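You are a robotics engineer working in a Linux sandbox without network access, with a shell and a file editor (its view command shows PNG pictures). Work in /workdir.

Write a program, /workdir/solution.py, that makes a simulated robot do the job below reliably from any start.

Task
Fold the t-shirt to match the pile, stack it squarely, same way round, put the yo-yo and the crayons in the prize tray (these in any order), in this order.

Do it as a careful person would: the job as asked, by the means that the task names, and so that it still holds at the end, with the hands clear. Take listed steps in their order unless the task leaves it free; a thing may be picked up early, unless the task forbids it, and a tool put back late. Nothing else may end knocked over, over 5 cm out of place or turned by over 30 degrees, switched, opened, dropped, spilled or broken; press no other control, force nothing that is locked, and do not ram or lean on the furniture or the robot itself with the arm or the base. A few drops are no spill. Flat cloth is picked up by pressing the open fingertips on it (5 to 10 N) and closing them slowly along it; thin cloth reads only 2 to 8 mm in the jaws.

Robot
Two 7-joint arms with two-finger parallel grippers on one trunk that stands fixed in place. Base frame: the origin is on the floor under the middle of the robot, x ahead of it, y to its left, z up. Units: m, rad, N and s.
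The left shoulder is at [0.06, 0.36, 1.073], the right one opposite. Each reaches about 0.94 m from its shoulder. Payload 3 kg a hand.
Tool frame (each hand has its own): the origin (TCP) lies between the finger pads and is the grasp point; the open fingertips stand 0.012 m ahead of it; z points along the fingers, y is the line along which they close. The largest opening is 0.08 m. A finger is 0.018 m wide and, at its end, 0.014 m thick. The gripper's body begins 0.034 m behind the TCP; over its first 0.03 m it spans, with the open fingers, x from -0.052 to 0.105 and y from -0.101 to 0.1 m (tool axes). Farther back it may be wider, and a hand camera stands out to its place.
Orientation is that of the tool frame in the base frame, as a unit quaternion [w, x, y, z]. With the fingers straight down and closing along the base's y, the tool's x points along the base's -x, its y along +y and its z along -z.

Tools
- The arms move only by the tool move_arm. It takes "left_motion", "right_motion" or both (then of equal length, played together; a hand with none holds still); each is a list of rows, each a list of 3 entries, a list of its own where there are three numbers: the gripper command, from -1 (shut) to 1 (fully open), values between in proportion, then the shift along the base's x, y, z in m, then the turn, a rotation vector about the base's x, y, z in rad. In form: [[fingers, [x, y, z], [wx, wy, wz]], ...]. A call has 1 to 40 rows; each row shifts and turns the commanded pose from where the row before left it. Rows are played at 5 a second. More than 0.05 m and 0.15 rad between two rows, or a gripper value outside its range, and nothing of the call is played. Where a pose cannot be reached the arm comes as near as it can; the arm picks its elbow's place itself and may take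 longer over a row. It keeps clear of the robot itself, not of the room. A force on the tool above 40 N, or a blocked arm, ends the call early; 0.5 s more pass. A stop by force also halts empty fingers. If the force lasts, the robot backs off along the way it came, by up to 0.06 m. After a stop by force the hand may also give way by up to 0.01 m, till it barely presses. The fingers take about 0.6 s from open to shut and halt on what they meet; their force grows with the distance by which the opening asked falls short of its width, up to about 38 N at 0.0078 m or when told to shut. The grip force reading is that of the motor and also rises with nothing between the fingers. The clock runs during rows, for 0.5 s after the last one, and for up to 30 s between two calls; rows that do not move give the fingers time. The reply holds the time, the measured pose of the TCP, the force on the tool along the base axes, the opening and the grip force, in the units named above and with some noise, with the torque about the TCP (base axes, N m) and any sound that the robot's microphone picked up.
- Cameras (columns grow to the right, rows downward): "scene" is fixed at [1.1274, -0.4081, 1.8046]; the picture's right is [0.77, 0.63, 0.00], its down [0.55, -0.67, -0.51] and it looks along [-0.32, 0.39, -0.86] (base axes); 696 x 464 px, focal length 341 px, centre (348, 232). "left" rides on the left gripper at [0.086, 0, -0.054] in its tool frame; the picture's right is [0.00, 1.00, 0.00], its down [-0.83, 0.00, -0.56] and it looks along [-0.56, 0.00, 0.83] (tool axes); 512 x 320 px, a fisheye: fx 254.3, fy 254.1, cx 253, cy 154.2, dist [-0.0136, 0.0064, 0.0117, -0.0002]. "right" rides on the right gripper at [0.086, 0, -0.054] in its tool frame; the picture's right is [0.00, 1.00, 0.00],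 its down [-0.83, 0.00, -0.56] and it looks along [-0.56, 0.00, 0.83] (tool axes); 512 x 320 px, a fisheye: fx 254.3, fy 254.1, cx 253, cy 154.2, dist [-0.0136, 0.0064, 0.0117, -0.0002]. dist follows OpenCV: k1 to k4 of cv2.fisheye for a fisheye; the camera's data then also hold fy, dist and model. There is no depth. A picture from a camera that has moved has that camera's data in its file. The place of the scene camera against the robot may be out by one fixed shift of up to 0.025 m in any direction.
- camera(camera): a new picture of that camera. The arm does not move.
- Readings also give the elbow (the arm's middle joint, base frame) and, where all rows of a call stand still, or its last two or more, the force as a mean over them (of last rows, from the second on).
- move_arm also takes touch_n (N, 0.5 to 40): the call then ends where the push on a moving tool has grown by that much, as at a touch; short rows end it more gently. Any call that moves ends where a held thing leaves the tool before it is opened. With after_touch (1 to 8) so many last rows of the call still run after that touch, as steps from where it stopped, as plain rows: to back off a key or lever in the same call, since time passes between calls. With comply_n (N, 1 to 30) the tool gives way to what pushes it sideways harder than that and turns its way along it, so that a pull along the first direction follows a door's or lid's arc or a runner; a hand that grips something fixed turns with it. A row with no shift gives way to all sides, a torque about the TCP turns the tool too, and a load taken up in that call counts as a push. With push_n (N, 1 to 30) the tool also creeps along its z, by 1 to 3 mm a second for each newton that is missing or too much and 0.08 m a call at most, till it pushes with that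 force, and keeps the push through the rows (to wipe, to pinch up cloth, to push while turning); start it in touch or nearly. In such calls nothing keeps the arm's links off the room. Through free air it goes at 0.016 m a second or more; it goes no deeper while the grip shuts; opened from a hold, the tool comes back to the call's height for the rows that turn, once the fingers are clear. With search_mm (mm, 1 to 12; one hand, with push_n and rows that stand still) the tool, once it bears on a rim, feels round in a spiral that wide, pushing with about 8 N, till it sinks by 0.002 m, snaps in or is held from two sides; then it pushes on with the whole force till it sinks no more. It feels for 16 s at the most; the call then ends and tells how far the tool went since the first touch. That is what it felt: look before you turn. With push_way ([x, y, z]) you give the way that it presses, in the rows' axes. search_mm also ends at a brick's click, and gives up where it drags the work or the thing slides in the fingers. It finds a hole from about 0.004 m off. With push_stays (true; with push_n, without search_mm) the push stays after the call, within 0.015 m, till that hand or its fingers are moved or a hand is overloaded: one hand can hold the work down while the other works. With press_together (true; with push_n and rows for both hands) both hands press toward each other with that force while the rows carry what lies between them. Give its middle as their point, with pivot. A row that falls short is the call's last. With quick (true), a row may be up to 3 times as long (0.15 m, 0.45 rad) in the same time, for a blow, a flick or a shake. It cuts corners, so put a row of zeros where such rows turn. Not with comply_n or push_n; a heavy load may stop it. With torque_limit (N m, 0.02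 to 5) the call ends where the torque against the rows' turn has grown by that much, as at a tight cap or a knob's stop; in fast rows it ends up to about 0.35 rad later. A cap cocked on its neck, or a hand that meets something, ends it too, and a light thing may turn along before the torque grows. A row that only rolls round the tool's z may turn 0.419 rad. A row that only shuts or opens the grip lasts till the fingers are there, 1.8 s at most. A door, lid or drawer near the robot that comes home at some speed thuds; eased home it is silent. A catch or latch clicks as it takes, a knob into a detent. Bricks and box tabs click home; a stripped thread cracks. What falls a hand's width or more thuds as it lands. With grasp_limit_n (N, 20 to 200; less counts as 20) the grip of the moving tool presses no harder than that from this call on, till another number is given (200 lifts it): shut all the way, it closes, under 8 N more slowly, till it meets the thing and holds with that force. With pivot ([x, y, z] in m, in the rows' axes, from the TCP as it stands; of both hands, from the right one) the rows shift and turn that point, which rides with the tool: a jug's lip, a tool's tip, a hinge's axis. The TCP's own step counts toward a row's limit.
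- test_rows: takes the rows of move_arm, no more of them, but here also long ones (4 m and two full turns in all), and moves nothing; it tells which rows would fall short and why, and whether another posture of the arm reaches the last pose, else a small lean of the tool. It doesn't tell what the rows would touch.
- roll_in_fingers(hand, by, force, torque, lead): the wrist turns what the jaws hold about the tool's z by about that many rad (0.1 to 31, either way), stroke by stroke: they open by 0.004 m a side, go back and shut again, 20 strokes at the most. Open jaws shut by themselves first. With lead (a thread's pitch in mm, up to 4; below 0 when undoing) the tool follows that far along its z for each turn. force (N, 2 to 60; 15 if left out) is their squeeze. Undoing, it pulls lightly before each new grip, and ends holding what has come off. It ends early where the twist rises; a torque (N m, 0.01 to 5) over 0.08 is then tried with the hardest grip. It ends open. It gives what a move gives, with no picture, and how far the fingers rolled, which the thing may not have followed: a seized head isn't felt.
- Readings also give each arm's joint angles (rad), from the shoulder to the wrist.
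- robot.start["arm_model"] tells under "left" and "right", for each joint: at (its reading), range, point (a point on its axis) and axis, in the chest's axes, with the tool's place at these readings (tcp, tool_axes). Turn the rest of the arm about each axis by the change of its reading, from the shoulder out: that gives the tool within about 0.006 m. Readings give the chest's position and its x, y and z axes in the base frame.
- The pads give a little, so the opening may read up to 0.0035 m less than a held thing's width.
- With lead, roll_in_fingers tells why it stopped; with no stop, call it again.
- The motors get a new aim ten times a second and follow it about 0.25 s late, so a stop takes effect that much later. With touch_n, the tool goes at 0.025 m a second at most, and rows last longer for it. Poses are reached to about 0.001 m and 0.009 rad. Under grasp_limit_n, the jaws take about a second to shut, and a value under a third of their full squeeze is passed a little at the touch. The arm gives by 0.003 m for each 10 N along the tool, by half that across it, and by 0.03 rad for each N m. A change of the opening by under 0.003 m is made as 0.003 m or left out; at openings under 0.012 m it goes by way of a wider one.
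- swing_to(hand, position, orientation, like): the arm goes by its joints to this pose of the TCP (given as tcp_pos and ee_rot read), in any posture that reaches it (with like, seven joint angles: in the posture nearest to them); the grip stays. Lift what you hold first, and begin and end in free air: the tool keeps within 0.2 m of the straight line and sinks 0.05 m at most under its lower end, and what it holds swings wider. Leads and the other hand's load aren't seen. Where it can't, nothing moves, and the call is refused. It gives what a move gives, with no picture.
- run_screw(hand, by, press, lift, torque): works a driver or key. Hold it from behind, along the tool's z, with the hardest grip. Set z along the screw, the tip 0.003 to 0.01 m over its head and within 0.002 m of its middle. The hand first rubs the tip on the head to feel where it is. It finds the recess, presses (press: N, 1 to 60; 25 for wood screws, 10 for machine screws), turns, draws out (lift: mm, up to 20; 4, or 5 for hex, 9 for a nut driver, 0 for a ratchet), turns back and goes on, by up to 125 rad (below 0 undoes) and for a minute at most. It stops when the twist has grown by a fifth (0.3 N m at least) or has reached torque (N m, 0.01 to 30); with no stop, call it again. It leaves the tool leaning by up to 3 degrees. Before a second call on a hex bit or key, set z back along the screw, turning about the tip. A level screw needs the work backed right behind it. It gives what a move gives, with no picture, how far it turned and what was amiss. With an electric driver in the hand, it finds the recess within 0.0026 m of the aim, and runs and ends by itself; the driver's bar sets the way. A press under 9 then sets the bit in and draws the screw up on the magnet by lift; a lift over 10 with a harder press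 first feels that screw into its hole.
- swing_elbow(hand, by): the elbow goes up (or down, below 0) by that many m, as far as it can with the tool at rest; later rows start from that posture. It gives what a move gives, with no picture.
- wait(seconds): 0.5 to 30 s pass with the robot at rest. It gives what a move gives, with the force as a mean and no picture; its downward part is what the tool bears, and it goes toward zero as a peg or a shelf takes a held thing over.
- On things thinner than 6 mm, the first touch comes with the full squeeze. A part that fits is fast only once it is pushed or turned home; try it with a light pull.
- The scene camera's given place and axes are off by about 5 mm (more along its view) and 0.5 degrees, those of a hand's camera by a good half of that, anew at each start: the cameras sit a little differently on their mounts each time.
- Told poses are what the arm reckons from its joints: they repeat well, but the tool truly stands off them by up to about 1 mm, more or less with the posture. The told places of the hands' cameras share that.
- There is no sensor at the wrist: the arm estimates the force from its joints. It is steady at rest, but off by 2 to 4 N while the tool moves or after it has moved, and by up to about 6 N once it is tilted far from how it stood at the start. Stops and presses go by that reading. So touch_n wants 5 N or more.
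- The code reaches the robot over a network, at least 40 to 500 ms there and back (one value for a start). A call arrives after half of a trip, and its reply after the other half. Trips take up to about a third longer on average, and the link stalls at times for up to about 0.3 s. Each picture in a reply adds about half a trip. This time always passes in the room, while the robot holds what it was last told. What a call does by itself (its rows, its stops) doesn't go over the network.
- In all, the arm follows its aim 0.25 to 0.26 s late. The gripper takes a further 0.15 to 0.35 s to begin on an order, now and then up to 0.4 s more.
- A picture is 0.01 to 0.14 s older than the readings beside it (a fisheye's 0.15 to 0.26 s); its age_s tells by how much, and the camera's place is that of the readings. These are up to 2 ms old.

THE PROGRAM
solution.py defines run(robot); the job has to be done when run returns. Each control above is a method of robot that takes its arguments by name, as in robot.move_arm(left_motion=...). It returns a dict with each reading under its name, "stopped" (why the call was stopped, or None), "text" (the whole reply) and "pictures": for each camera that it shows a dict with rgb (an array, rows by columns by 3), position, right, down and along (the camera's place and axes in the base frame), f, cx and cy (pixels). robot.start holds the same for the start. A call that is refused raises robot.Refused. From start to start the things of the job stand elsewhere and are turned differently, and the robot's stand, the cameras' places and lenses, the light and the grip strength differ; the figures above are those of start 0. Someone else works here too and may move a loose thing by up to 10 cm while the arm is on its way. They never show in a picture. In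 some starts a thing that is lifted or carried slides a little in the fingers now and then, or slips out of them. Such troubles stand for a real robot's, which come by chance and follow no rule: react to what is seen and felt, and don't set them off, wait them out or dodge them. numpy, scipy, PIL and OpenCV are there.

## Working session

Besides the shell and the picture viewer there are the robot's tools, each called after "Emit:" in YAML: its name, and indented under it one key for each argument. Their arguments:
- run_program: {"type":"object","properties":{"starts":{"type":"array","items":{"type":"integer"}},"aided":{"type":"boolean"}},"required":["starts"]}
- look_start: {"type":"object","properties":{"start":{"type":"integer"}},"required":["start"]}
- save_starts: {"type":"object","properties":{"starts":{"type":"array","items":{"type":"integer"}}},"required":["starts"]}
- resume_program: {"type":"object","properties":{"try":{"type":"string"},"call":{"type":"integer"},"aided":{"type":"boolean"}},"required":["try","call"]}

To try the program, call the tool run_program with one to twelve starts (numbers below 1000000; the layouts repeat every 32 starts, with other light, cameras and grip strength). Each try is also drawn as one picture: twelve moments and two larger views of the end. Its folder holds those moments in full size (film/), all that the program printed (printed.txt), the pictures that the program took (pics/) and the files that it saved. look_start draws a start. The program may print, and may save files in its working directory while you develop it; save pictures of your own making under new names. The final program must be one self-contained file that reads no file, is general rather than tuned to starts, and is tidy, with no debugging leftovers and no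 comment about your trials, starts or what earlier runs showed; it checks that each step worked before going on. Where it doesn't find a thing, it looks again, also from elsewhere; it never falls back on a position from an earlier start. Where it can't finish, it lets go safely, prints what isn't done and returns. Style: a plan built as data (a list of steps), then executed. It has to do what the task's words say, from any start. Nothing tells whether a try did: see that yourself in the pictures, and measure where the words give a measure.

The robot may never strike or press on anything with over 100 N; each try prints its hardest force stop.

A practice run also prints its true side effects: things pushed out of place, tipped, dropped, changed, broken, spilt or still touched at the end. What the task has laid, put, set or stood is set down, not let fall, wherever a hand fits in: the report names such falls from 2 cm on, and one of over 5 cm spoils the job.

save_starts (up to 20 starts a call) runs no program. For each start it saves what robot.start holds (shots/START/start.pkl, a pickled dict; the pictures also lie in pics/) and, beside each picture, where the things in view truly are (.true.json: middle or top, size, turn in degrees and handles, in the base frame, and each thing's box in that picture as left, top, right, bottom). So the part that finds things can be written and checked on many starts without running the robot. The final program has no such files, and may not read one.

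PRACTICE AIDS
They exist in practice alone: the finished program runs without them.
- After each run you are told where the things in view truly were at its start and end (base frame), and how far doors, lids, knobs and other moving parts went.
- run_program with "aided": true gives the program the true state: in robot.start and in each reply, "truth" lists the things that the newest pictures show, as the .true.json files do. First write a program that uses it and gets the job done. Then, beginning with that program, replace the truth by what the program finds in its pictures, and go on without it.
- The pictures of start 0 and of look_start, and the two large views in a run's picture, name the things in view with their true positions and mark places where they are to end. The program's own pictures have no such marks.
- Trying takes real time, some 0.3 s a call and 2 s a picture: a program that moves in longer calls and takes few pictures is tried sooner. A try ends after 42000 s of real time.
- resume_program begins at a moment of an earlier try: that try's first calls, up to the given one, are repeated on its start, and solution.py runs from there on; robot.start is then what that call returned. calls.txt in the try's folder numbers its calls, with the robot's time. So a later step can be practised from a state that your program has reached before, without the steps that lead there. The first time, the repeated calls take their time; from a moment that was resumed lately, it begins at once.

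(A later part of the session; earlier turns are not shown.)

```bash
cd /workdir && cat src/h_toys.py src/i_plan.py src/a_head.py
```

```text
# ---------------------------------------------------------------- the toys

TOY_FORCE, TOY_GRIP = 20, 0.018
# A toy is set down on the tray's floor, or let go just over it where the rim is in the way of a far-leaning hand.
TRAY_FLOORS = (0.004, 0.012, 0.02)
CARRY_HEIGHT = 0.042
LIFTED = np.array([0, 0, CARRY_HEIGHT, 0, 0, 0])


def is_round(toy):
    return toy.size[0] < 1.3 * toy.size[1]


def strain(hand, position, lean):
    """The cost of reaching beyond what is easy; it is over 1 for what is out of reach."""
    return 4 * overstretch(hand, position, lean) + 10 * (overstretch(hand, position, lean, UTMOST_STRETCH) > 0)


class Job(Stacker):
    def locate(self, name, picture):
        """Updates a thing's place from a picture that shows the whole of it."""
        view = picture.from_above(self.table.z + 0.7 * HEIGHT[name])
        found = [blob for blob in things_in(view, name, self.table.from_edge > -0.02)[:1] if wholly_seen(blob, view)]
        if found:
            self.table.things[name] = Box.around(GRID[found[0]])
            log('   found', name, self.table.things[name]); draw(self, picture, None, along_edges(self.table.things[name].corners(), 0.008), 0.7 * HEIGHT[name], self.table.things[name].centre, (150, 120))  #dbg
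        return bool(found)

    def find(self, name):
        last, extent = self.table.things[name].centre, self.table.extent
        sweep = [(extent.place(extent.size * share), 0.55) for share in product((0.1, -0.2), (0.25, 0, -0.25))]
        for target, height in [(last, 0.32), (last + [0.05, 0], 0.55), *sweep]:
            if self.locate(name, self.look(target, height)):
                if length(self.table.things[name].centre - target) > 0.04 or height > 0.4:
                    self.locate(name, self.look(self.table.things[name].centre, 0.32))
                return self.table.things[name]
        raise Trouble(f'the {name} is not in sight')

    def grasps(self, name, hand):
        """The best ways to take the toy across its width, one for each tilt of the hand: (cost, tilt, pose).

        A hand that leans far out may also take it short of its middle."""
        toy, found = self.table.things[name], []
        closings = way(np.arange(0, np.pi, np.pi / 12) if is_round(toy) else np.array([toy.angle + np.pi / 2]))
        yaws = np.concatenate([yaws_for(hand, toy.centre, closing) for closing in closings])
        for tilt, short in [*product(np.arange(-0.7, 0.45, 0.1), [0]), *product((-0.7, -0.6, -0.45), [0.25 * toy.size[0] - 0.003])]:
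            poses = [np.r_[toy.centre + short * way(yaw), self.table.z + TOY_GRIP, yaw, tilt * way(yaw)] for yaw in yaws]
            costs = [strain(hand, pose[:3], pose[4:]) + 10 * self.table.clash(pose, WIDE_OPEN, [name])
                     + 0.004 * abs(pose[3] - middle_yaw(hand, pose)) for pose in poses]
            if min(costs) < 1:
                found.append((min(costs) + 0.03 * abs(tilt) + short, tilt, poses[np.argmin(costs)]))
        return found

    def plan_carry(self, name, places, misfit, floors=(0,)):
        """The best (cost, hand, pose to take, pose to put) for moving a toy to one of the places, keeping it level.

        misfit(places, rim) rates the places, given the outline of the toy and the fingers about its middle.
        The floors are the heights at which it may be let go."""
        toy, plans = self.table.things[name], []
        rim = way(np.arange(8) * np.pi / 4) * toy.size[1] / 2 if is_round(toy) else along_edges(toy.corners(), 0.02) - toy.centre
        for hand in SIDE:
            for (cost, tilt, take), twist in product(self.grasps(name, hand), np.arange(-2.55, 2.6, 0.15)):
                yaw = middle_yaw(hand, places.mean(0)) + twist
                put = np.r_[turned(take[:2] - toy.centre, yaw - take[3]), take[2], yaw, tilt * way(yaw)]
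                fingers = Box(put[:2], np.array([0.022, toy.size[1] + 0.04]), yaw).corners()
                fits = cost + misfit(places, np.vstack([turned(rim, yaw - take[3]), fingers])) + 0.002 * abs(yaw - take[3])
                fits += 10 * (np.abs(yaw - middle_yaw(hand, places)) > YAW_PLAY)
                for floor in floors:
                    shifts = at_height(places, floor)
                    costs = fits + 3 * (floor - floors[0]) + strain(hand, put[:3] + shifts, put[4:])
                    best = np.argsort(costs)[:25]
                    if costs[best[0]] < min([1] + [plan[0] for plan in plans]):
                        costs = costs[best] + 20 * self.table.clash(put, toy.size[1] + 0.008, [name], shifts[best])
                        plans.append((costs.min(), hand, take, put + np.pad(shifts[best[costs.argmin()]], (0, 3))))
        return min(plans, key=lambda plan: plan[0], default=None)

    def draw_nearer(self, name):
        """Presses the fingertips lightly on a toy that is too far off to take, and slides it toward the robot."""
        arms, toy = self.arms, self.table.things[name]
        hand = min(SIDE, key=lambda hand: length(toy.centre - SHOULDER[hand][:2]))
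        outward = unit(toy.centre - SHOULDER[hand][:2])
        top = at_height(toy.centre - 0.019 * outward, self.table.z + HEIGHT[name] + fingertip_drop(0.7))
        yaw = middle_yaw(hand, top) + wrap(bearing(-outward) - middle_yaw(hand, top))
        above = np.r_[top + [0, 0, 0.02], yaw, 0.7 * outward]
        pulls = -0.11 * way(angles_about(bearing(outward), 0.6))
        pull = max(pulls, key=lambda pull: min(0.06, self.table.room(toy.centre + np.outer((0.5, 1), pull), [name]).min()))
        log('draw_nearer', name, hand, above, pull)  #dbg
        if strain(hand, top, above[4:]) > 1 or self.table.clash(above, 0, [name]):
            raise Trouble(f'the {name} is out of reach')
        arms.gap[hand] = 0.015
        arms.travel({**ASIDE, hand: above}, self.table.z + 0.14)
        arms.touch_down(hand, 0.028, 5)
        arms.move({hand: arms.pose(hand) + np.pad(pull, (0, 4))}, speed=0.04, push_n=5, push_way=[0, 0, -1])
        arms.move({hand: arms.pose(hand) + LIFTED}, speed=0.1)
        toy.centre = toy.centre + pull

    def way_between(self, name, hand, take, put):
        """Poses low over the table from one place to another, by way of a point that keeps hand and toy off other things."""
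        vias = np.vstack([(take + put)[:2] / 2, GRID[::16, ::16][self.table.from_edge[::16, ::16] > 0.03]])
        costs, poses = 0.01 * (length(vias - take[:2]) + length(vias - put[:2])), []
        for share in np.linspace(0, 1, 13):
            pose = take + share * (put - take) + LIFTED
            pose[4:] = turned(take[4:], pose[3] - take[3])
            shifts = at_height((vias - vias[0]) * (1 - abs(2 * share - 1)), 0)
            places = pose[:3] + shifts
            costs += self.table.clash(pose, WIDE_OPEN, [name], shifts - [0, 0, 0.01]) + 3 * overstretch(hand, places, pose[4:])
            for cloth in ['pile'] if self.on_pile else ['pile', 'shirt']:
                costs += np.maximum(0.055 - self.table.things[cloth].outside(places[:, :2]), 0)
            poses.append(pose + np.pad(shifts, ((0, 0), (0, 3))))
        return np.array(poses)[:, costs.argmin()]

    def check_grip(self, name, hand):
        if abs(self.arms.width(hand) - self.table.things[name].size[1]) > 0.015 or 'left the tool' in self.arms.reading['text']:
            raise Trouble(f'the {name} is not in the jaws')

    def carry(self, name, hand, take, put):
        arms, toy = self.arms, self.table.things[name]
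        log('carry', name, hand, take, put)  #dbg
        arms.gap[hand] = WIDE_OPEN
        arms.travel({**ASIDE, hand: shifted(hand, take, -0.06 * tool_axes(take)[:, 2])}, self.table.z + 0.14)
        arms.move({hand: take}, speed=0.02, touch_n=10)
        view = arms.picture(hand).from_above(take[2])
        between = view['seen'] & (length(GRID - toy.centre) < 0.02)
        log('   between', between.sum(), view['table'][between].sum())  #dbg
        if length((arms.pose(hand) - take)[:3]) > 0.006 or (view['table'] & between).sum() > 0.6 * between.sum():
            raise Trouble(f'the {name} is not between the fingers')
        arms.jaws([hand], 0, grasp_limit_n=TOY_FORCE)
        self.check_grip(name, hand)
        arms.move({hand: self.way_between(name, hand, take, put)}, speed=0.15, ease=2)
        self.check_grip(name, hand)
        arms.move({hand: put - [0, 0, 0.001, 0, 0, 0]}, speed=0.012, touch_n=7)
        if arms.pose(hand)[2] > put[2] + 0.012:
            arms.move({hand: self.way_between(name, hand, put, take)}, speed=0.15, ease=2)
            raise Trouble(f'something is in the way of the {name}')
        arms.jaws([hand], arms.width(hand) + 0.01)
        arms.move({hand: arms.pose(hand) + 1.5 * LIFTED}, speed=0.1)
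        turn = put[3] - take[3]
        self.table.things[name] = Box(put[:2] + turned(toy.centre - take[:2], turn), toy.size, toy.angle + turn)

    def put_in_tray(self, name):
        """Where no hand reaches both the toy and the tray, the toy is passed on by way of the table."""
        others = [self.table.things[other] for other in TOYS if other != name]
        for _ in range(6):
            tray, toy = self.find('tray'), self.find(name)
            if tray.outside(toy.centre) < -0.012:
                return
            nearest = max(SIDE, key=lambda hand: reach_to_spare(hand, tray.centre))
            near_corner = min(tray.corners(0.042), key=lambda corner: length(corner - SHOULDER[nearest][:2]))
            keep_free = any(tray.outside(other.centre) > 0 for other in others) and reach_to_spare(nearest, tray.centre) < 0.05

            def in_tray(spots, rim):
                outline = spots[:, None] + rim
                margins = [tray.size[i] / 2 - 0.005 - np.abs(tray.local(outline)[..., i]).max(1) for i in (0, 1)]
                margins = np.array(margins + [other.outside(outline).min(1) for other in others])
                hogging = np.maximum(0.047 - length(outline - near_corner).min(1), 0) * keep_free
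                return (10 * np.maximum(0.003 - margins, 0) + np.maximum(0.011 - margins, 0)).sum(0) + 5 * hogging

            def on_table(spots, rim):
                spare = np.minimum(self.table.room(spots, [name]), reach_to_spare(nearest, spots, UPRIGHT_REACH))
                return 3 * np.maximum(0.13 - spare, 0) + 0.02 * length(spots - tray.centre)
            plan = self.plan_carry(name, GRID[::2, ::2][tray.outside(GRID[::2, ::2]) < -0.02], in_tray, TRAY_FLOORS)
            hard_to_take = reach_to_spare(nearest, toy.centre, UPRIGHT_REACH) < 0.08 or self.table.room(toy.centre, [name]) < 0.08
            if hard_to_take and (not plan or plan[0] > 0.08):
                plan = self.plan_carry(name, GRID[::8, ::8][self.table.from_edge[::8, ::8] > 0.1], on_table)
            log('plan', plan)  #dbg
            if plan:
                self.carry(name, *plan[1:])
            elif max(reach_to_spare(hand, toy.centre, UPRIGHT_REACH) for hand in SIDE) < 0.03:
                self.draw_nearer(name)
            else:
                raise Trouble('the tray is out of reach')
        raise Trouble(f'the {name} is not in the tray')

    def check_tray(self):
        tray = self.find('tray')
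        for name in TOYS:
            if tray.outside(self.find(name).centre) > -0.01:
                raise Trouble(f'the {name} is not in the tray')

    def back_off(self):
        """Sets down what the hands hold and takes them away."""
        arms = self.arms
        for hand in SIDE:
            if not arms.gap[hand] and arms.width(hand) > 0.025:
                arms.touch_down(hand, arms.pose(hand)[2] - self.table.z - 0.015)
        holding = [hand for hand in SIDE if not arms.gap[hand] and arms.pose(hand)[2] > self.table.z + 0.1]
        if holding:
            arms.move({hand: shifted(hand, arms.pose(hand), [0, 0, self.table.z + 0.09 - arms.pose(hand)[2]]) for hand in holding}, speed=0.12)
        if shut := [hand for hand in SIDE if not arms.gap[hand]]:
            self.let_go(shut)

    def clear_work_area(self):
        """Moves aside any toy that lies where the shirt is to be spread."""
        _, neck, angle = self.lay_site(('right', 'left'), self.fold_line(-1), self.table.things['pile'].centre, TOYS)
        area, heap = Box.around(neck + turned(PATTERN, angle), angle), self.table.things['shirt']
        places = GRID[::8, ::8][self.table.from_edge[::8, ::8] > 0.05]
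        places = places[np.min([box.outside(places) for box in (heap, self.berth or heap)], 0) > 0.085]
        for name in 2 * TOYS:
            if area.outside(self.table.things[name].corners()).min() < 0.04:
                toy = self.find(name)

                def misfit(spots, rim):
                    outline = spots[:, None] + rim
                    return (np.maximum(0.12 - area.outside(outline).min(1), 0) + 0.03 * length(spots - toy.centre)
                            + 3 * np.maximum(0.035 - self.table.room(outline, [name]).min(1), 0))
                plan = self.plan_carry(name, places, misfit)
                log('park', name, area, plan)  #dbg
                if plan and area.outside(plan[3][:2]) > area.outside(toy.centre) + 0.02:
                    self.carry(name, *plan[1:])

    def withdraw(self):
        self.arms.travel(ASIDE, self.table.z + 0.2 if self.table else LOOKOUT['left'][2])


# ---------------------------------------------------------------- the plan

@dataclass
class Step:
    """After a failure, mend runs and the plan goes on from so many steps back. When the tries are used up, or the
    clock is past the step's patience (s), the job goes on if the step is not vital; otherwise only those that tidy up follow."""
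    aim: str
    action: Callable
    tries: int = 3
    back: int = 0
    mend: Callable = None
    vital: bool = True
    tidies: bool = False
    patience: float = np.inf


PLAN = [
    Step('find the things on the table', Job.survey, tries=2),
    Step('feel the height of the table', Job.feel_table),
    Step('measure the pile', Job.measure_pile),
    Step('move the toys out of the way', Job.clear_work_area, tries=5, vital=False),
    Step('lay the shirt flat', Job.lay_flat, tries=4, patience=800),
    Step('fold its sides under', Job.fold_sides, tries=4, back=1, patience=750),
    Step('see that they are even', Job.check_strip, tries=4, back=2, patience=750),
    Step('slide the pile to where both hands reach it', Job.fetch_pile, mend=Job.see_pile),
    Step('fold the shirt in half onto the pile', Job.stack, back=2, patience=800),
    Step('see that it lies neatly', Job.check_stack, back=5, mend=Job.unstack, vital=False, patience=650),
    Step('slide the pile back', Job.return_pile, mend=Job.find_pile_again, vital=False, tidies=True),
    *(Step(f'put the {toy} in the tray', partial(Job.put_in_tray, name=toy), tries=6, vital=False) for toy in TOYS),
    Step('see that both toys lie in the tray', Job.check_tray, tries=2, back=2, vital=False),
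    Step('take the hands away', Job.withdraw, tidies=True),
]


def attempt(job, action):
    """Returns whether the action worked. If not, the hands have let go."""
    try:
        action(job)
        return True
    except (Trouble, job.arms.robot.Refused) as trouble:
        print('Trouble:', trouble)
        log('trouble', trouble)  #dbg
        with suppress(Trouble, job.arms.robot.Refused):
            job.back_off()
        return False


def run(robot):
    job, failures, undone = Job(robot), Counter(), []
    index, given_up = 0, False
    while index < len(PLAN):
        step = PLAN[index]
        log('STEP', step.aim)  #dbg
        if given_up and not step.tidies:
            undone.append(step.aim)
        elif not attempt(job, step.action):
            failures[index] += 1
            if failures[index] < step.tries and job.arms.reading['clock'] < step.patience:
                if not step.mend or attempt(job, step.mend) or not job.on_pile:
                    index -= step.back
                continue
            undone.append(step.aim)
            given_up = given_up or step.vital
        index += 1
    print('Not done: ' + '; '.join(undone) if undone else 'All done.')
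"""Fold a t-shirt like those on its pile, stack it there, then put the two toys in the prize tray."""
from collections import Counter
from contextlib import suppress
from dataclasses import dataclass
from functools import partial
from itertools import islice, product
import re
from typing import Callable
import os, pickle, sys, time  #dbg

import cv2
import numpy as np
from scipy import ndimage
from scipy.spatial import cKDTree
from scipy.spatial.transform import Rotation
LOG = open('log.txt', 'w') if os.path.basename(os.path.dirname(os.getcwd())) == 'runs' else None  #dbg
DBG = os.environ.get('DBG')  #dbg
def log(*a): print(*a, file=LOG or sys.stdout, flush=True)  #dbg
np.set_printoptions(precision=3, suppress=True, linewidth=200)  #dbg


class Trouble(Exception):
    """A step did not go as it should."""


class OutOfReach(Trouble):
    """The arms cannot carry out a plan. Nothing has moved."""


# ---------------------------------------------------------------- plane geometry

def unit(v):
    return np.asarray(v, float) / (np.linalg.norm(v, axis=-1, keepdims=True) + 1e-12)


def length(v):
    return np.linalg.norm(v, axis=-1)


def bearing(v):
    return np.arctan2(v[..., 1], v[..., 0])


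def way(angle):
    return np.stack([np.cos(angle), np.sin(angle)], -1)


def wrap(angle, period=2 * np.pi):
    return (angle + period / 2) % period - period / 2


def turned(points, angle):
    return np.asarray(points) @ way(np.array([angle, angle + np.pi / 2]))


def at_height(xy, z):
    xy = np.asarray(xy, float)[..., :2]
    return np.concatenate([xy, np.full_like(xy[..., :1], z)], -1)


def along_edges(corners, step):
    """Evenly spaced points round a polygon."""
    pairs = zip(corners, np.roll(corners, -1, 0))
    return np.vstack([np.linspace(p, q, max(1, round(length(q - p) / step)), endpoint=False) for p, q in pairs])


def covering(corners, step=0.05):
    """Points round a polygon and across its inside."""
    rim = along_edges(corners, step)
    return np.vstack([rim, (rim[::2] + rim.mean(0)) / 2, rim.mean(0)])


def edge_directions(outline, reach=2):
    return unit(np.roll(outline, -reach, 0) - np.roll(outline, reach, 0))


@dataclass
class Box:
    """A rectangle on the table; size[0] is measured along its angle."""
    centre: np.ndarray
    size: np.ndarray
    angle: float

    @classmethod
    def around(cls, points, angle=None):
        """The tightest box round the points: at the given angle, else with its long side first."""
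        if angle is None:
            _, size, degrees = cv2.minAreaRect(np.float32(points * 1000))
            angle = np.radians(degrees + 90 * (size[1] > size[0]))
        local = turned(points, -angle)
        return cls(turned((local.min(0) + local.max(0)) / 2, angle), np.ptp(local, axis=0), angle)

    def facing(self, direction):
        """The same box, with its angle that of the side nearest to the direction."""
        quarters = round(float(wrap(direction - self.angle)) / (np.pi / 2))
        return Box(self.centre, np.roll(self.size, quarters), wrap(self.angle + quarters * np.pi / 2))

    def local(self, points):
        return turned(points - self.centre, -self.angle)

    def place(self, points):
        return self.centre + turned(points, self.angle)

    def corners(self, inset=0.0):
        return self.place(np.array([[1, 1], [-1, 1], [-1, -1], [1, -1]]) * (self.size / 2 - inset))

    def outside(self, points):
        """How far each point lies beyond the box's edges (below 0 inside)."""
        return (np.abs(self.local(points)) - self.size / 2).max(-1)
```

```bash
cd /workdir && sed -n 222,256p src/f_fold.py && head -8 src/g_stack.py && cat src/d_table.py src/e_work.py
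```

```text
        shirt = self.shirt = self.see_shirt(height=0.45)
        box = Box.around(shirt.outline).facing(self.heading)
        x, y = box.local(shirt.outline).T
        sides = [(np.abs(x + 0.01) < 0.3 * box.size[0]) & (y * side > 0) for side in (1, -1)]
        self.strip = Box.around(shirt.outline, box.angle + np.mean([np.polyfit(x[edge], y[edge], 1)[0] for edge in sides]))
        aside = self.strip.local(shirt.letters.mean(0))[1] if shirt.face_up else 0
        shirt.adopt(self.strip.place([self.strip.size[0] / 2 - 2 * NECK_SIDE[0], aside]), self.strip.angle)
        return self.strip.local(shirt.outline)

    def fold_sides(self):
        """Folds both sides under, first the one whose sleeve lies spread out."""
        shirt, self.shirt = self.shirt, None
        first = max((1, -1), key=lambda side: shirt.flatness(SLEEVE * [1, side], 0.1))
        self.fold_under(shirt, first)
        shirt = self.see_shirt((shirt.neck, shirt.angle), 0.55)
        if not shirt.recognised:
            raise Trouble('the shirt has lost its shape')
        x, y = turned(shirt.outline - shirt.neck, -shirt.angle).T
        excess = np.max(first * y[np.abs(x - WAIST) < 0.02]) - self.half_width + TAPER / 2
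        log('   excess', excess)  #dbg
        self.fold_under(shirt, -first, np.clip(excess / 2, -0.008, 0.008))
        self.heading = shirt.angle

    def check_strip(self):
        """A strip that is uneven, but still lies straight and face up, is kept in mind to be laid out again."""
        x, y = self.see_strip().T
        edges = np.abs(y[np.abs(x + 0.02) < 0.18])
        log('   strip', self.strip, 'widths', [np.ptp(np.r_[0, y[np.abs(x - k) < 0.01]]).round(3) for k in (-0.2, -0.1, 0, 0.1, 0.18)], 'print', self.strip.local(self.shirt.neck), edges.min().round(3), edges.max().round(3))  #dbg
        if not self.shirt.face_up or self.strip.size[0] < STRIP_LENGTH - 0.06 or self.strip.size[1] > 2 * HEM[1]:
            self.shirt = None
            raise Trouble('the shirt has lost its shape')
        if (abs(self.strip.local(self.shirt.neck)[1]) > 0.018 or self.strip.size[0] < STRIP_LENGTH - 0.017
                or np.abs(edges - self.half_width).max() > 0.024):
            raise Trouble('the sides are not folded evenly')


# ---------------------------------------------------------------- the pile

# The waist is pinched well inside its edges and through every layer, or the hanging flaps would swing open.
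WAIST_INSET, WAIST_GAP, ALL_LAYERS = 0.038, 0.06, 0.0051
HALF_HANGING = NECK_SIDE[0] - WAIST - WAIST_GAP / 2 + 0.01
FOLD_HOLD = np.array([-0.097, 0.06])
# ---------------------------------------------------------------- what is on the table

TOYS = ('crayons', 'yo-yo')
HEIGHT = {'yo-yo': 0.032, 'crayons': 0.02, 'tray': 0.03}
LEAST_AREA = {'yo-yo': 0.0012, 'crayons': 0.0015, 'tray': 0.01, 'cloth': 0.012}


def things_in(view, kind, region):
    """The blobs of one kind within a region, with their prints and highlights filled in."""
    mask = view[kind] & region
    if kind != 'cloth':
        mask = ~opened(~mask, 0.015)
    return blobs(opened(ndimage.binary_fill_holes(mask), 1.5 * CELL), LEAST_AREA[kind])


def wholly_seen(blob, view):
    return view['seen'][depth(blob) > -0.008].all()


def gripper_skin(gap):
    """Points on the fingers and on the gripper's body, in the tool's axes."""
    fingers = product((-0.011, 0.011), np.outer((1, -1), (gap / 2, gap / 2 + 0.016)).ravel(), (FINGERTIP,))
    body = product(np.linspace(-0.052, 0.105, 12), np.linspace(-0.1, 0.1, 11), (-0.034, -0.1))
    return np.array([*fingers, *body])


class Table:
    """The table top and the things on it, from pictures taken high above it."""

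    def __init__(self, pictures, z):
        self.pictures, self.z = pictures, z
        views = [picture.from_above(z) for picture in pictures]
        bare, seen = (np.sum([view[kind] for view in views], 0) for kind in ('table', 'seen'))
        found = blobs(opened(bare > seen / 2, 0.01), 0.1)
        if not found:
            raise Trouble('no table in sight')
        self.extent = Box.around(GRID[found[0]]).facing(0)
        beyond = self.extent.outside(GRID)
        self.top = hull(blobs(opened((bare > 0) & (beyond < 0), 0.01), 0.1)[0])
        self.things = {}
        for picture in pictures:
            self.note(picture, picture.from_above(z + 0.02))
        known = np.any([view[kind] for view in views for kind in LEAST_AREA], 0)
        unknown = (beyond < -0.01) & ~known & (bare == 0) & (seen > 0)
        self.from_edge = depth(self.top)
        standing = [blob for blob in blobs(opened(unknown, 0.025), 0.015) if self.from_edge[blob].max() > 0.03]
        self.from_fixtures = -depth(np.any([np.zeros_like(unknown), *standing], 0))
        self.fixtures = self.from_fixtures < 0  #dbg
        self.pile_height, self.pile_topping = 0.06, 0

    def note(self, picture, view):
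        """Keeps, for each thing, the sighting from most nearly above it."""
        found = [(kind, blob) for kind in HEIGHT for blob in things_in(view, kind, self.top)[:1]]
        for blob in things_in(view, 'cloth', self.top)[:2]:
            square = blob.sum() * CELL ** 2 > 0.85 * Box.around(GRID[blob]).size.prod()
            found.append(('pile' if square else 'shirt', blob))
        for name, blob in found:
            box = Box.around(GRID[blob])
            box.slant = length(box.centre - picture.position[:2]) + (not wholly_seen(blob, view))
            if name not in self.things or box.slant < self.things[name].slant:
                self.things[name] = box

    def room(self, points, ignore=()):
        """How far each point is from the table's edge and from the things on it."""
        gaps = [box.outside(points) - 0.02 * (name == 'pile') for name, box in self.things.items() if name != 'shirt' and name not in ignore]
        return np.min([sample(self.from_edge, points), sample(self.from_fixtures, points), *gaps], 0)

    def relief(self, points, ignore=()):
        """How high things stand at each point."""
        heights = [np.clip(3.2 * (0.005 - sample(self.from_fixtures, points)), 0, 0.3)]
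        for name, height in {**HEIGHT, 'pile': self.pile_height + self.pile_topping}.items():
            if name in self.things and name not in ignore:
                beyond = self.things[name].outside(points[..., :2])
                heights.append(height * ((beyond < 0.003) & ((beyond > -0.008) | (name != 'tray'))))
        return np.max(heights, 0)

    def clash(self, pose, gap, ignore=(), shifts=np.zeros(3)):
        """How deep the gripper would stand in things, at the pose or at each shift from it."""
        skin = gripper_skin(gap) @ tool_axes(pose).T + pose[:3] + shifts[..., None, :]
        heights = self.relief(skin, ignore)
        return np.max((self.z + heights - skin[..., 2]) * (heights > 0), -1, initial=0)

    def best_site(self, cloth, holds, angles, near, ignore=(), extra_cost=None):
        """Where a piece of work fits: the cloth's points on free table, each hold (hand, point, reach) within reach.

        The angles come in order of preference. Returns the misfit, and the place and angle of the work's axes."""
        origins = GRID[::6, ::6][self.from_edge[::6, ::6] > -0.1]
        sites = []
        for angle in angles:
            cramped = np.maximum(0.025 - self.room(origins[:, None] + turned(cloth, angle), ignore), 0)
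            misfit = cramped.max(1) + 60 * cramped.max(1) ** 2 + 3 * cramped.mean(1)
            misfit += 0.02 * length(origins + turned(cloth.mean(0), angle) - near) + 0.02 * abs(angle - angles[0])
            if extra_cost:
                misfit += extra_cost(origins, angle)
            for hand, point, reach in holds:
                places = origins + turned(point, angle)
                spare = reach_to_spare(hand, places, reach)
                misfit += 5 * np.maximum(0.01 - spare, 0) + 0.15 * np.maximum(0.07 - spare, 0)
                if reach != RAISED_REACH:
                    misfit += 2 * np.maximum(0.08 - sample(self.from_fixtures, places), 0)
                    misfit += sum(0.3 * np.maximum(0.1 - self.things[toy].outside(places), 0) for toy in TOYS if toy not in ignore)
            sites.append((misfit.min(), origins[misfit.argmin()], angle))
        return min(sites, key=lambda site: site[0])


def angles_about(angle, play, step=0.15):
    return angle + np.array(sorted(np.arange(-round(play / step), round(play / step) + 1) * step, key=abs))


# ---------------------------------------------------------------- looking and handling

PINCH_GAP, PINCH_HEIGHT, PINCH_FORCE = 0.035, FINGERTIP + 0.0011, 25
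HELD_WIDTH = 0.0008
SWING_ROWS = 6
# A lift, per waypoint: its share of the way across and of the way up.
LIFT = np.array([[0, 0], [0.02, 0.25], [0.2, 0.65], [0.45, 0.9], [0.7, 1.0]])
STRAIGHT_LIFT = np.array([[0, 0], [0, 0.5], [0, 0.95], [0.3, 1.0], [0.65, 1.0]])
# A lay keeps the hanging cloth slanting, so that its lower edge trails. Per waypoint: the way still to go and the
# height, each as a share of the hanging length plus a distance.
LAY = np.array([[1.0, 0.035, 1.0, 0.03], [0.74, 0.012, 0.87, 0.012], [0.37, 0.012, 0.58, 0.012],
                [0.09, 0.012, 0.24, 0.014], [0.0, 0.006, 0.0, 0.045], [0.0, 0.0, 0.0, 0.022]])


@dataclass
class Grip:
    """The line along which a hand's jaws close, its route from there as rows of [x, y, height, turn], and any lean on the way."""
    closing: np.ndarray
    route: np.ndarray
    leans: np.ndarray = 0


def fingertip_drop(tilt):
    """How far the lowest edge of the fingertips is below the tool's centre."""
    return FINGERTIP * np.cos(tilt) + 0.007 * abs(np.sin(tilt))


def descent(hanging, under_hand):
    """A lay's waypoints as (way to go, height), given the length of all that hangs and of the part under this hand."""
    heights = LAY[:, 2] * hanging + LAY[:, 3]
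    to_go, marks = (LAY[:, ::2] * under_hand + LAY[:, 1::2])[::-1].T
    return np.c_[np.interp(heights, marks, to_go) + np.maximum(heights - marks[-1], 0), heights]


def lay_routes(places, goals, descents, direction, turn=None, base=0.0, lift=LIFT):
    """Routes that lift the cloth till it hangs free and lay it out in the given direction, trailing behind the hands."""
    places, goals = np.array(places), np.array(goals)
    if turn is None:
        turn = wrap(bearing(goals[0] - goals[1]) - bearing(places[0] - places[1]))
    lays = np.array([[np.r_[goal - direction * back, base + up, turn] for back, up in waypoints]
                     for goal, waypoints in zip(goals, descents)])
    before, after, low = places.mean(0), lays[:, 0, :2].mean(0), PINCH_HEIGHT

    def lifted(place, top, across, up):
        offset = (1 - across) * (place - before) + across * turned(top[:2] - after, -turn)
        return np.r_[before + across * (after - before) + turned(offset, across * turn), low + up * (top[2] - low), across * turn]
    return [np.array([*(lifted(place, lay[0], *shares) for shares in lift), *lay]) for place, lay in zip(places, lays)]


class Worker:
    def __init__(self, robot):
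        self.arms, self.table = Arms(robot), None
        self.home = self.berth = self.half_width = None
        self.first_corner = self.shirt = self.heading = self.strip = self.stacking = self.on_pile = None

    # ---- looking

    def look(self, target, distance, hand=None):
        """A picture from above the target. Unless a hand is named, the nearer one looks and the other makes room."""
        target = at_height(target, self.table.z)
        goals = {}
        if hand is None:
            hand = 'left' if target[1] > 0 else 'right'
            goals[OTHER[hand]] = ASIDE[OTHER[hand]]
        goals[hand] = viewing_pose(hand, target, distance)
        self.arms.gap[hand] = WIDE_OPEN
        self.arms.travel(goals, self.table.z + 0.14)
        for raised in goals:
            self.arms.untwist(raised)
        return self.arms.picture(hand)

    def survey(self):
        self.arms.travel(LOOKOUT, 1.15)
        pictures = [self.arms.picture(hand) for hand in SIDE]
        z = height_where_views_agree(pictures, 'table', np.arange(0.55, 0.95, 0.005), GRID[::4, ::4])
        self.table = Table(pictures, z)
        extent = self.table.extent
        for ahead, aside in ((0.1, 0.22), (-0.15, 0.3), (0.25, 0.1)):
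            for side in SIDE.values():
                pictures.append(self.look(extent.place(extent.size * [ahead, aside * side]), 0.6))
            self.table = Table(pictures, z)
            missing = {'shirt', 'pile', *HEIGHT} - set(self.table.things)
            log('survey', z, self.table.things)  #dbg
            if not missing:
                return
        raise Trouble('not found: ' + ', '.join(sorted(missing)))

    def feel_height(self, place, guess):
        """Touches down with shut fingers and returns the height of what they met."""
        hand = max(SIDE, key=lambda h: reach_to_spare(h, place, UPRIGHT_REACH))
        above = pose_at(hand, at_height(place, guess + FINGERTIP + 0.03), bearing(place - SHOULDER[hand][:2]), level=True)
        self.arms.travel({**ASIDE, hand: above}, guess + 0.14)
        if not self.arms.touch_down(hand, 0.1):
            raise Trouble('felt nothing to touch')
        pose = self.arms.pose(hand)
        self.arms.move({hand: above})
        return pose[2] - fingertip_drop(length(pose[4:]))

    def feel_table(self):
        places = GRID[::8, ::8].reshape(-1, 2)
        spare = np.max([reach_to_spare(hand, places, UPRIGHT_REACH) for hand in SIDE], 0)
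        room = np.minimum(self.table.room(places), self.table.things['shirt'].outside(places))
        z = self.feel_height(places[np.minimum(spare, room).argmax()], self.table.z)
        rough, self.table = self.table, Table(self.table.pictures, z)
        self.table.things = {**rough.things, **self.table.things}
        log('table z', self.table.z)  #dbg

    def shirt_in(self, picture, expected=None):
        table = self.table
        view = picture.from_above(table.z + 0.004)
        eye = picture.position
        toward_eye = (eye[:2] - GRID) * table.pile_height / (eye[2] - table.z)
        pile = np.minimum(*(table.things['pile'].outside(places) for places in (GRID, GRID + toward_eye))) < 0.012
        region = (table.from_edge > -0.05) & ~pile
        found = things_in(view, 'cloth', region)
        if not found:
            return None
        shirt = Shirt(found[0], view, ~view['seen'] | ~region, expected)
        table.things['shirt'] = Box.around(shirt.outline)
        draw(self, picture, shirt)  #dbg
        return shirt

    def see_shirt(self, expected=None, height=0.6):
        target = self.table.things['shirt'].centre
        for distance in (height, 0.6, 0.6):
            shirt = self.shirt_in(self.look(target, distance), expected)
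            off_centre = length(self.table.things['shirt'].centre - target)
            if shirt and (off_centre < 0.15 if shirt.true_edge.all() else off_centre < 0.03 and distance >= 0.6):
                break
            target = self.table.things['shirt'].centre if shirt else self.table.extent.centre
        if not shirt:
            raise Trouble('the shirt is not in sight')
        return shirt

    # ---- handling cloth

    def postures(self, hand, grip):
        """Each way in which a hand could follow its route, as (cost, poses, room taken)."""
        free, closing = self.arms.gap[hand] > 0, grip.closing
        if not free:
            closing = way(self.arms.pose(hand)[3] + np.pi / 2)
        choices = [(abs(skew) * (1 if free else 0.3), yaw, tilt) for skew in angles_about(0, 1.5, 0.37) for tilt in (0, 0.4, -0.4, -0.7)
                   for yaw in yaws_for(hand, grip.route[0], turned(closing, skew)) if free or abs(yaw - self.arms.pose(hand)[3]) < 1.6]
        for cost, yaw, tilt in choices:
            leans = tilt * way(yaw + grip.route[:, 3]) + grip.leans
            path = np.array([pose_at(hand, [x, y, self.table.z + z], yaw + turn, leans[i], free and i == 0)
                             for i, (x, y, z, turn) in enumerate(grip.route)])
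            twist, slope = np.abs(path[:, 3] - middle_yaw(hand, path)).max(), abs(tool_axes(path[-1])[2, 1])
            cost += 0.1 * twist + 20 * max(0, twist - YAW_PLAY) + 0.5 * length(path[0, 4:]) + 0.1 * abs(tilt) + slope
            cost += 150 * overstretch(hand, path[:, :3], path[:, 4:]).max()
            DBG and log('     ', hand, round(yaw, 2), tilt, round(twist, 2), overstretch(hand, path[:, :3], path[:, 4:]).max(), [self.table.clash(pose, PINCH_GAP) for pose in path[[0, -1]]], cost)  #dbg
            path[0, 2] += fingertip_drop(length(path[0, 4:])) - FINGERTIP
            path[-1, 2] += max(0.026 * slope, 0.1 * slope - 0.02)
            cost += 100 * (free * self.table.clash(path[0], PINCH_GAP) + self.table.clash(path[-1], PINCH_GAP))
            yield cost, path, hand_balls(path)

    def plan_paths(self, options, most_cost=2.5):
        """The poses for the best of the options (each a grip for one hand or both) that the arms can carry out."""
        plans = []
        for grips in options:
            for picks in product(*([p for p in self.postures(hand, grip) if p[0] < most_cost] for hand, grip in grips.items())):
                costs, paths, balls = zip(*picks)
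                paths, cost = dict(zip(grips, paths)), sum(costs)
                if len(picks) == 2:
                    crossed = (paths['right'] - paths['left'])[:, 1].max()
                    cost += 12 * crowding(*balls) + 20 * max(0, crossed - 0.07)
                plans.append((cost, paths))
                plans[-1] += (costs,)  #dbg
        plans.sort(key=lambda plan: plan[0])
        log('   path cost', [(round(p[0], 2), *np.round(p[2], 2).tolist()) for p in plans[:1]]); plans = [p[:2] for p in plans]  #dbg
        for cost, paths in plans[:30]:
            if cost < 6 and self.arms.shortfall(paths) < 0.004:
                return paths
        raise OutOfReach('the cloth is out of reach')

    def pinch(self, paths, gap=PINCH_GAP, thickness=HELD_WIDTH, step=0.009):
        """The free hands press their open fingertips on the cloth where their paths begin, and shut them.

        A hand that catches less than the thickness tries again, with its path moved a step toward the middle."""
        arms = self.arms
        hands = [hand for hand in paths if arms.gap[hand]]
        idle = {hand: pose for hand, pose in ASIDE.items() if hand not in paths}
        arms.gap.update(dict.fromkeys(hands, gap))
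        arms.travel({**idle, **{hand: shifted(hand, paths[hand][0], [0, 0, 0.05]) for hand in hands}}, self.table.z + 0.14)
        for retries in (2, 1, 0):
            arms.move({hand: paths[hand][0] for hand in hands}, speed=0.05, ease=2)
            arms.jaws(hands, 0, grasp_limit_n=PINCH_FORCE)
            hands = [hand for hand in hands if arms.width(hand) < thickness]
            if not (hands and retries):
                break
            arms.jaws(hands, gap + 0.008)
            for hand in hands:
                middle = self.table.things['shirt'].centre if idle else paths[OTHER[hand]][:, :2]
                paths[hand][:, :3] += at_height(step * unit(middle - paths[hand][:, :2]), -0.0004)
            arms.move({hand: shifted(hand, paths[hand][0], [0, 0, 0.05]) for hand in hands}, speed=0.1)
        self.check_held(paths)

    def check_held(self, hands):
        for hand in hands:
            if self.arms.width(hand) < HELD_WIDTH:
                raise Trouble(f'the {hand} hand holds no cloth')

    def let_go(self, hands, stroke=(0, 0)):
        """Opens the jaws a little and strokes the pinched pleat over as they leave."""
        self.arms.jaws(hands, max(map(self.arms.width, hands)) + 0.02)
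        poses = {hand: self.arms.pose(hand) for hand in hands}
        with suppress(Trouble):
            self.arms.move({hand: [shifted(hand, pose, at_height(stroke, up)) for up in (0.006, 0.05)]
                            for hand, pose in poses.items()}, speed=0.12)

    def lift_and_lay(self, paths, taut=False, speed=0.22):
        arms, top = self.arms, len(LIFT)
        arms.move({hand: path[1:top + 1] for hand, path in paths.items()}, speed, SWING_ROWS)
        self.check_held(paths)
        if taut:
            stretch = self.pull_taut()
            paths = {hand: [shifted(hand, pose, stretch[hand]) for pose in path] for hand, path in paths.items()}
        snap(self)  #dbg
        arms.move({hand: path[top + 1:] for hand, path in paths.items()}, speed, SWING_ROWS - 1)
        self.check_held(paths)

    def pull_taut(self):
        """The hands draw apart till they feel the cloth between them. Returns the shifts that leave it just straight."""
        poses = {hand: self.arms.pose(hand) for hand in SIDE}
        outward = {hand: side * at_height(unit((poses['left'] - poses['right'])[:2]), 0) for hand, side in SIDE.items()}
        self.arms.move({hand: shifted(hand, poses[hand], 0.035 * outward[hand]) for hand in SIDE}, speed=0.012, touch_n=5)
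        log('   taut', [round(length((self.arms.pose(h) - poses[h])[:3]), 4) for h in SIDE])  #dbg
        return {hand: (self.arms.pose(hand) - poses[hand])[:3] - 0.003 * outward[hand] for hand in SIDE}


def snap(w):  #dbg
    p = w.arms.robot.camera(camera='scene')['pictures']['scene']; w.arms.calls += 1; w.arms.shots += 1; cv2.imwrite('s%03d.png' % w.arms.shots, p['rgb'][..., ::-1])  #dbg
def draw(w, picture, shirt=None, marks=(), z=0.004, centre=None, size=(300, 240), tag=''):  #dbg
    im = cv2.remap(np.ascontiguousarray(picture.rgb[..., ::-1]), *picture.pixels(at_height(GRID, w.table.z + z)), cv2.INTER_LINEAR)  #dbg
    px = lambda p: tuple(np.rint((p - ORIGIN) / CELL).astype(int)[::-1].tolist())  #dbg
    if shirt:  #dbg
        centre = w.table.things['shirt'].centre; tag += ' %.2f' % shirt.merit(shirt.neck, shirt.angle)  #dbg
        for p, g in list(zip(shirt.place(PATTERN), shirt.gaps))[::2]: cv2.circle(im, px(p), 0, (255, 0, 0) if g < 0.018 else (0, 0, 255), -1)  #dbg
    for p in marks: cv2.circle(im, px(p), 0, (255, 255, 255), -1)  #dbg
    im = cv2.getRectSubPix(im, size, tuple(map(float, px(centre))))[::-1, ::-1].copy()  #dbg
    cv2.putText(im, tag, (2, size[1] - 4), 0, 0.4, (0, 255, 255), 1); cv2.imwrite('o%03d.png' % w.arms.shots, im)  #dbg
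```

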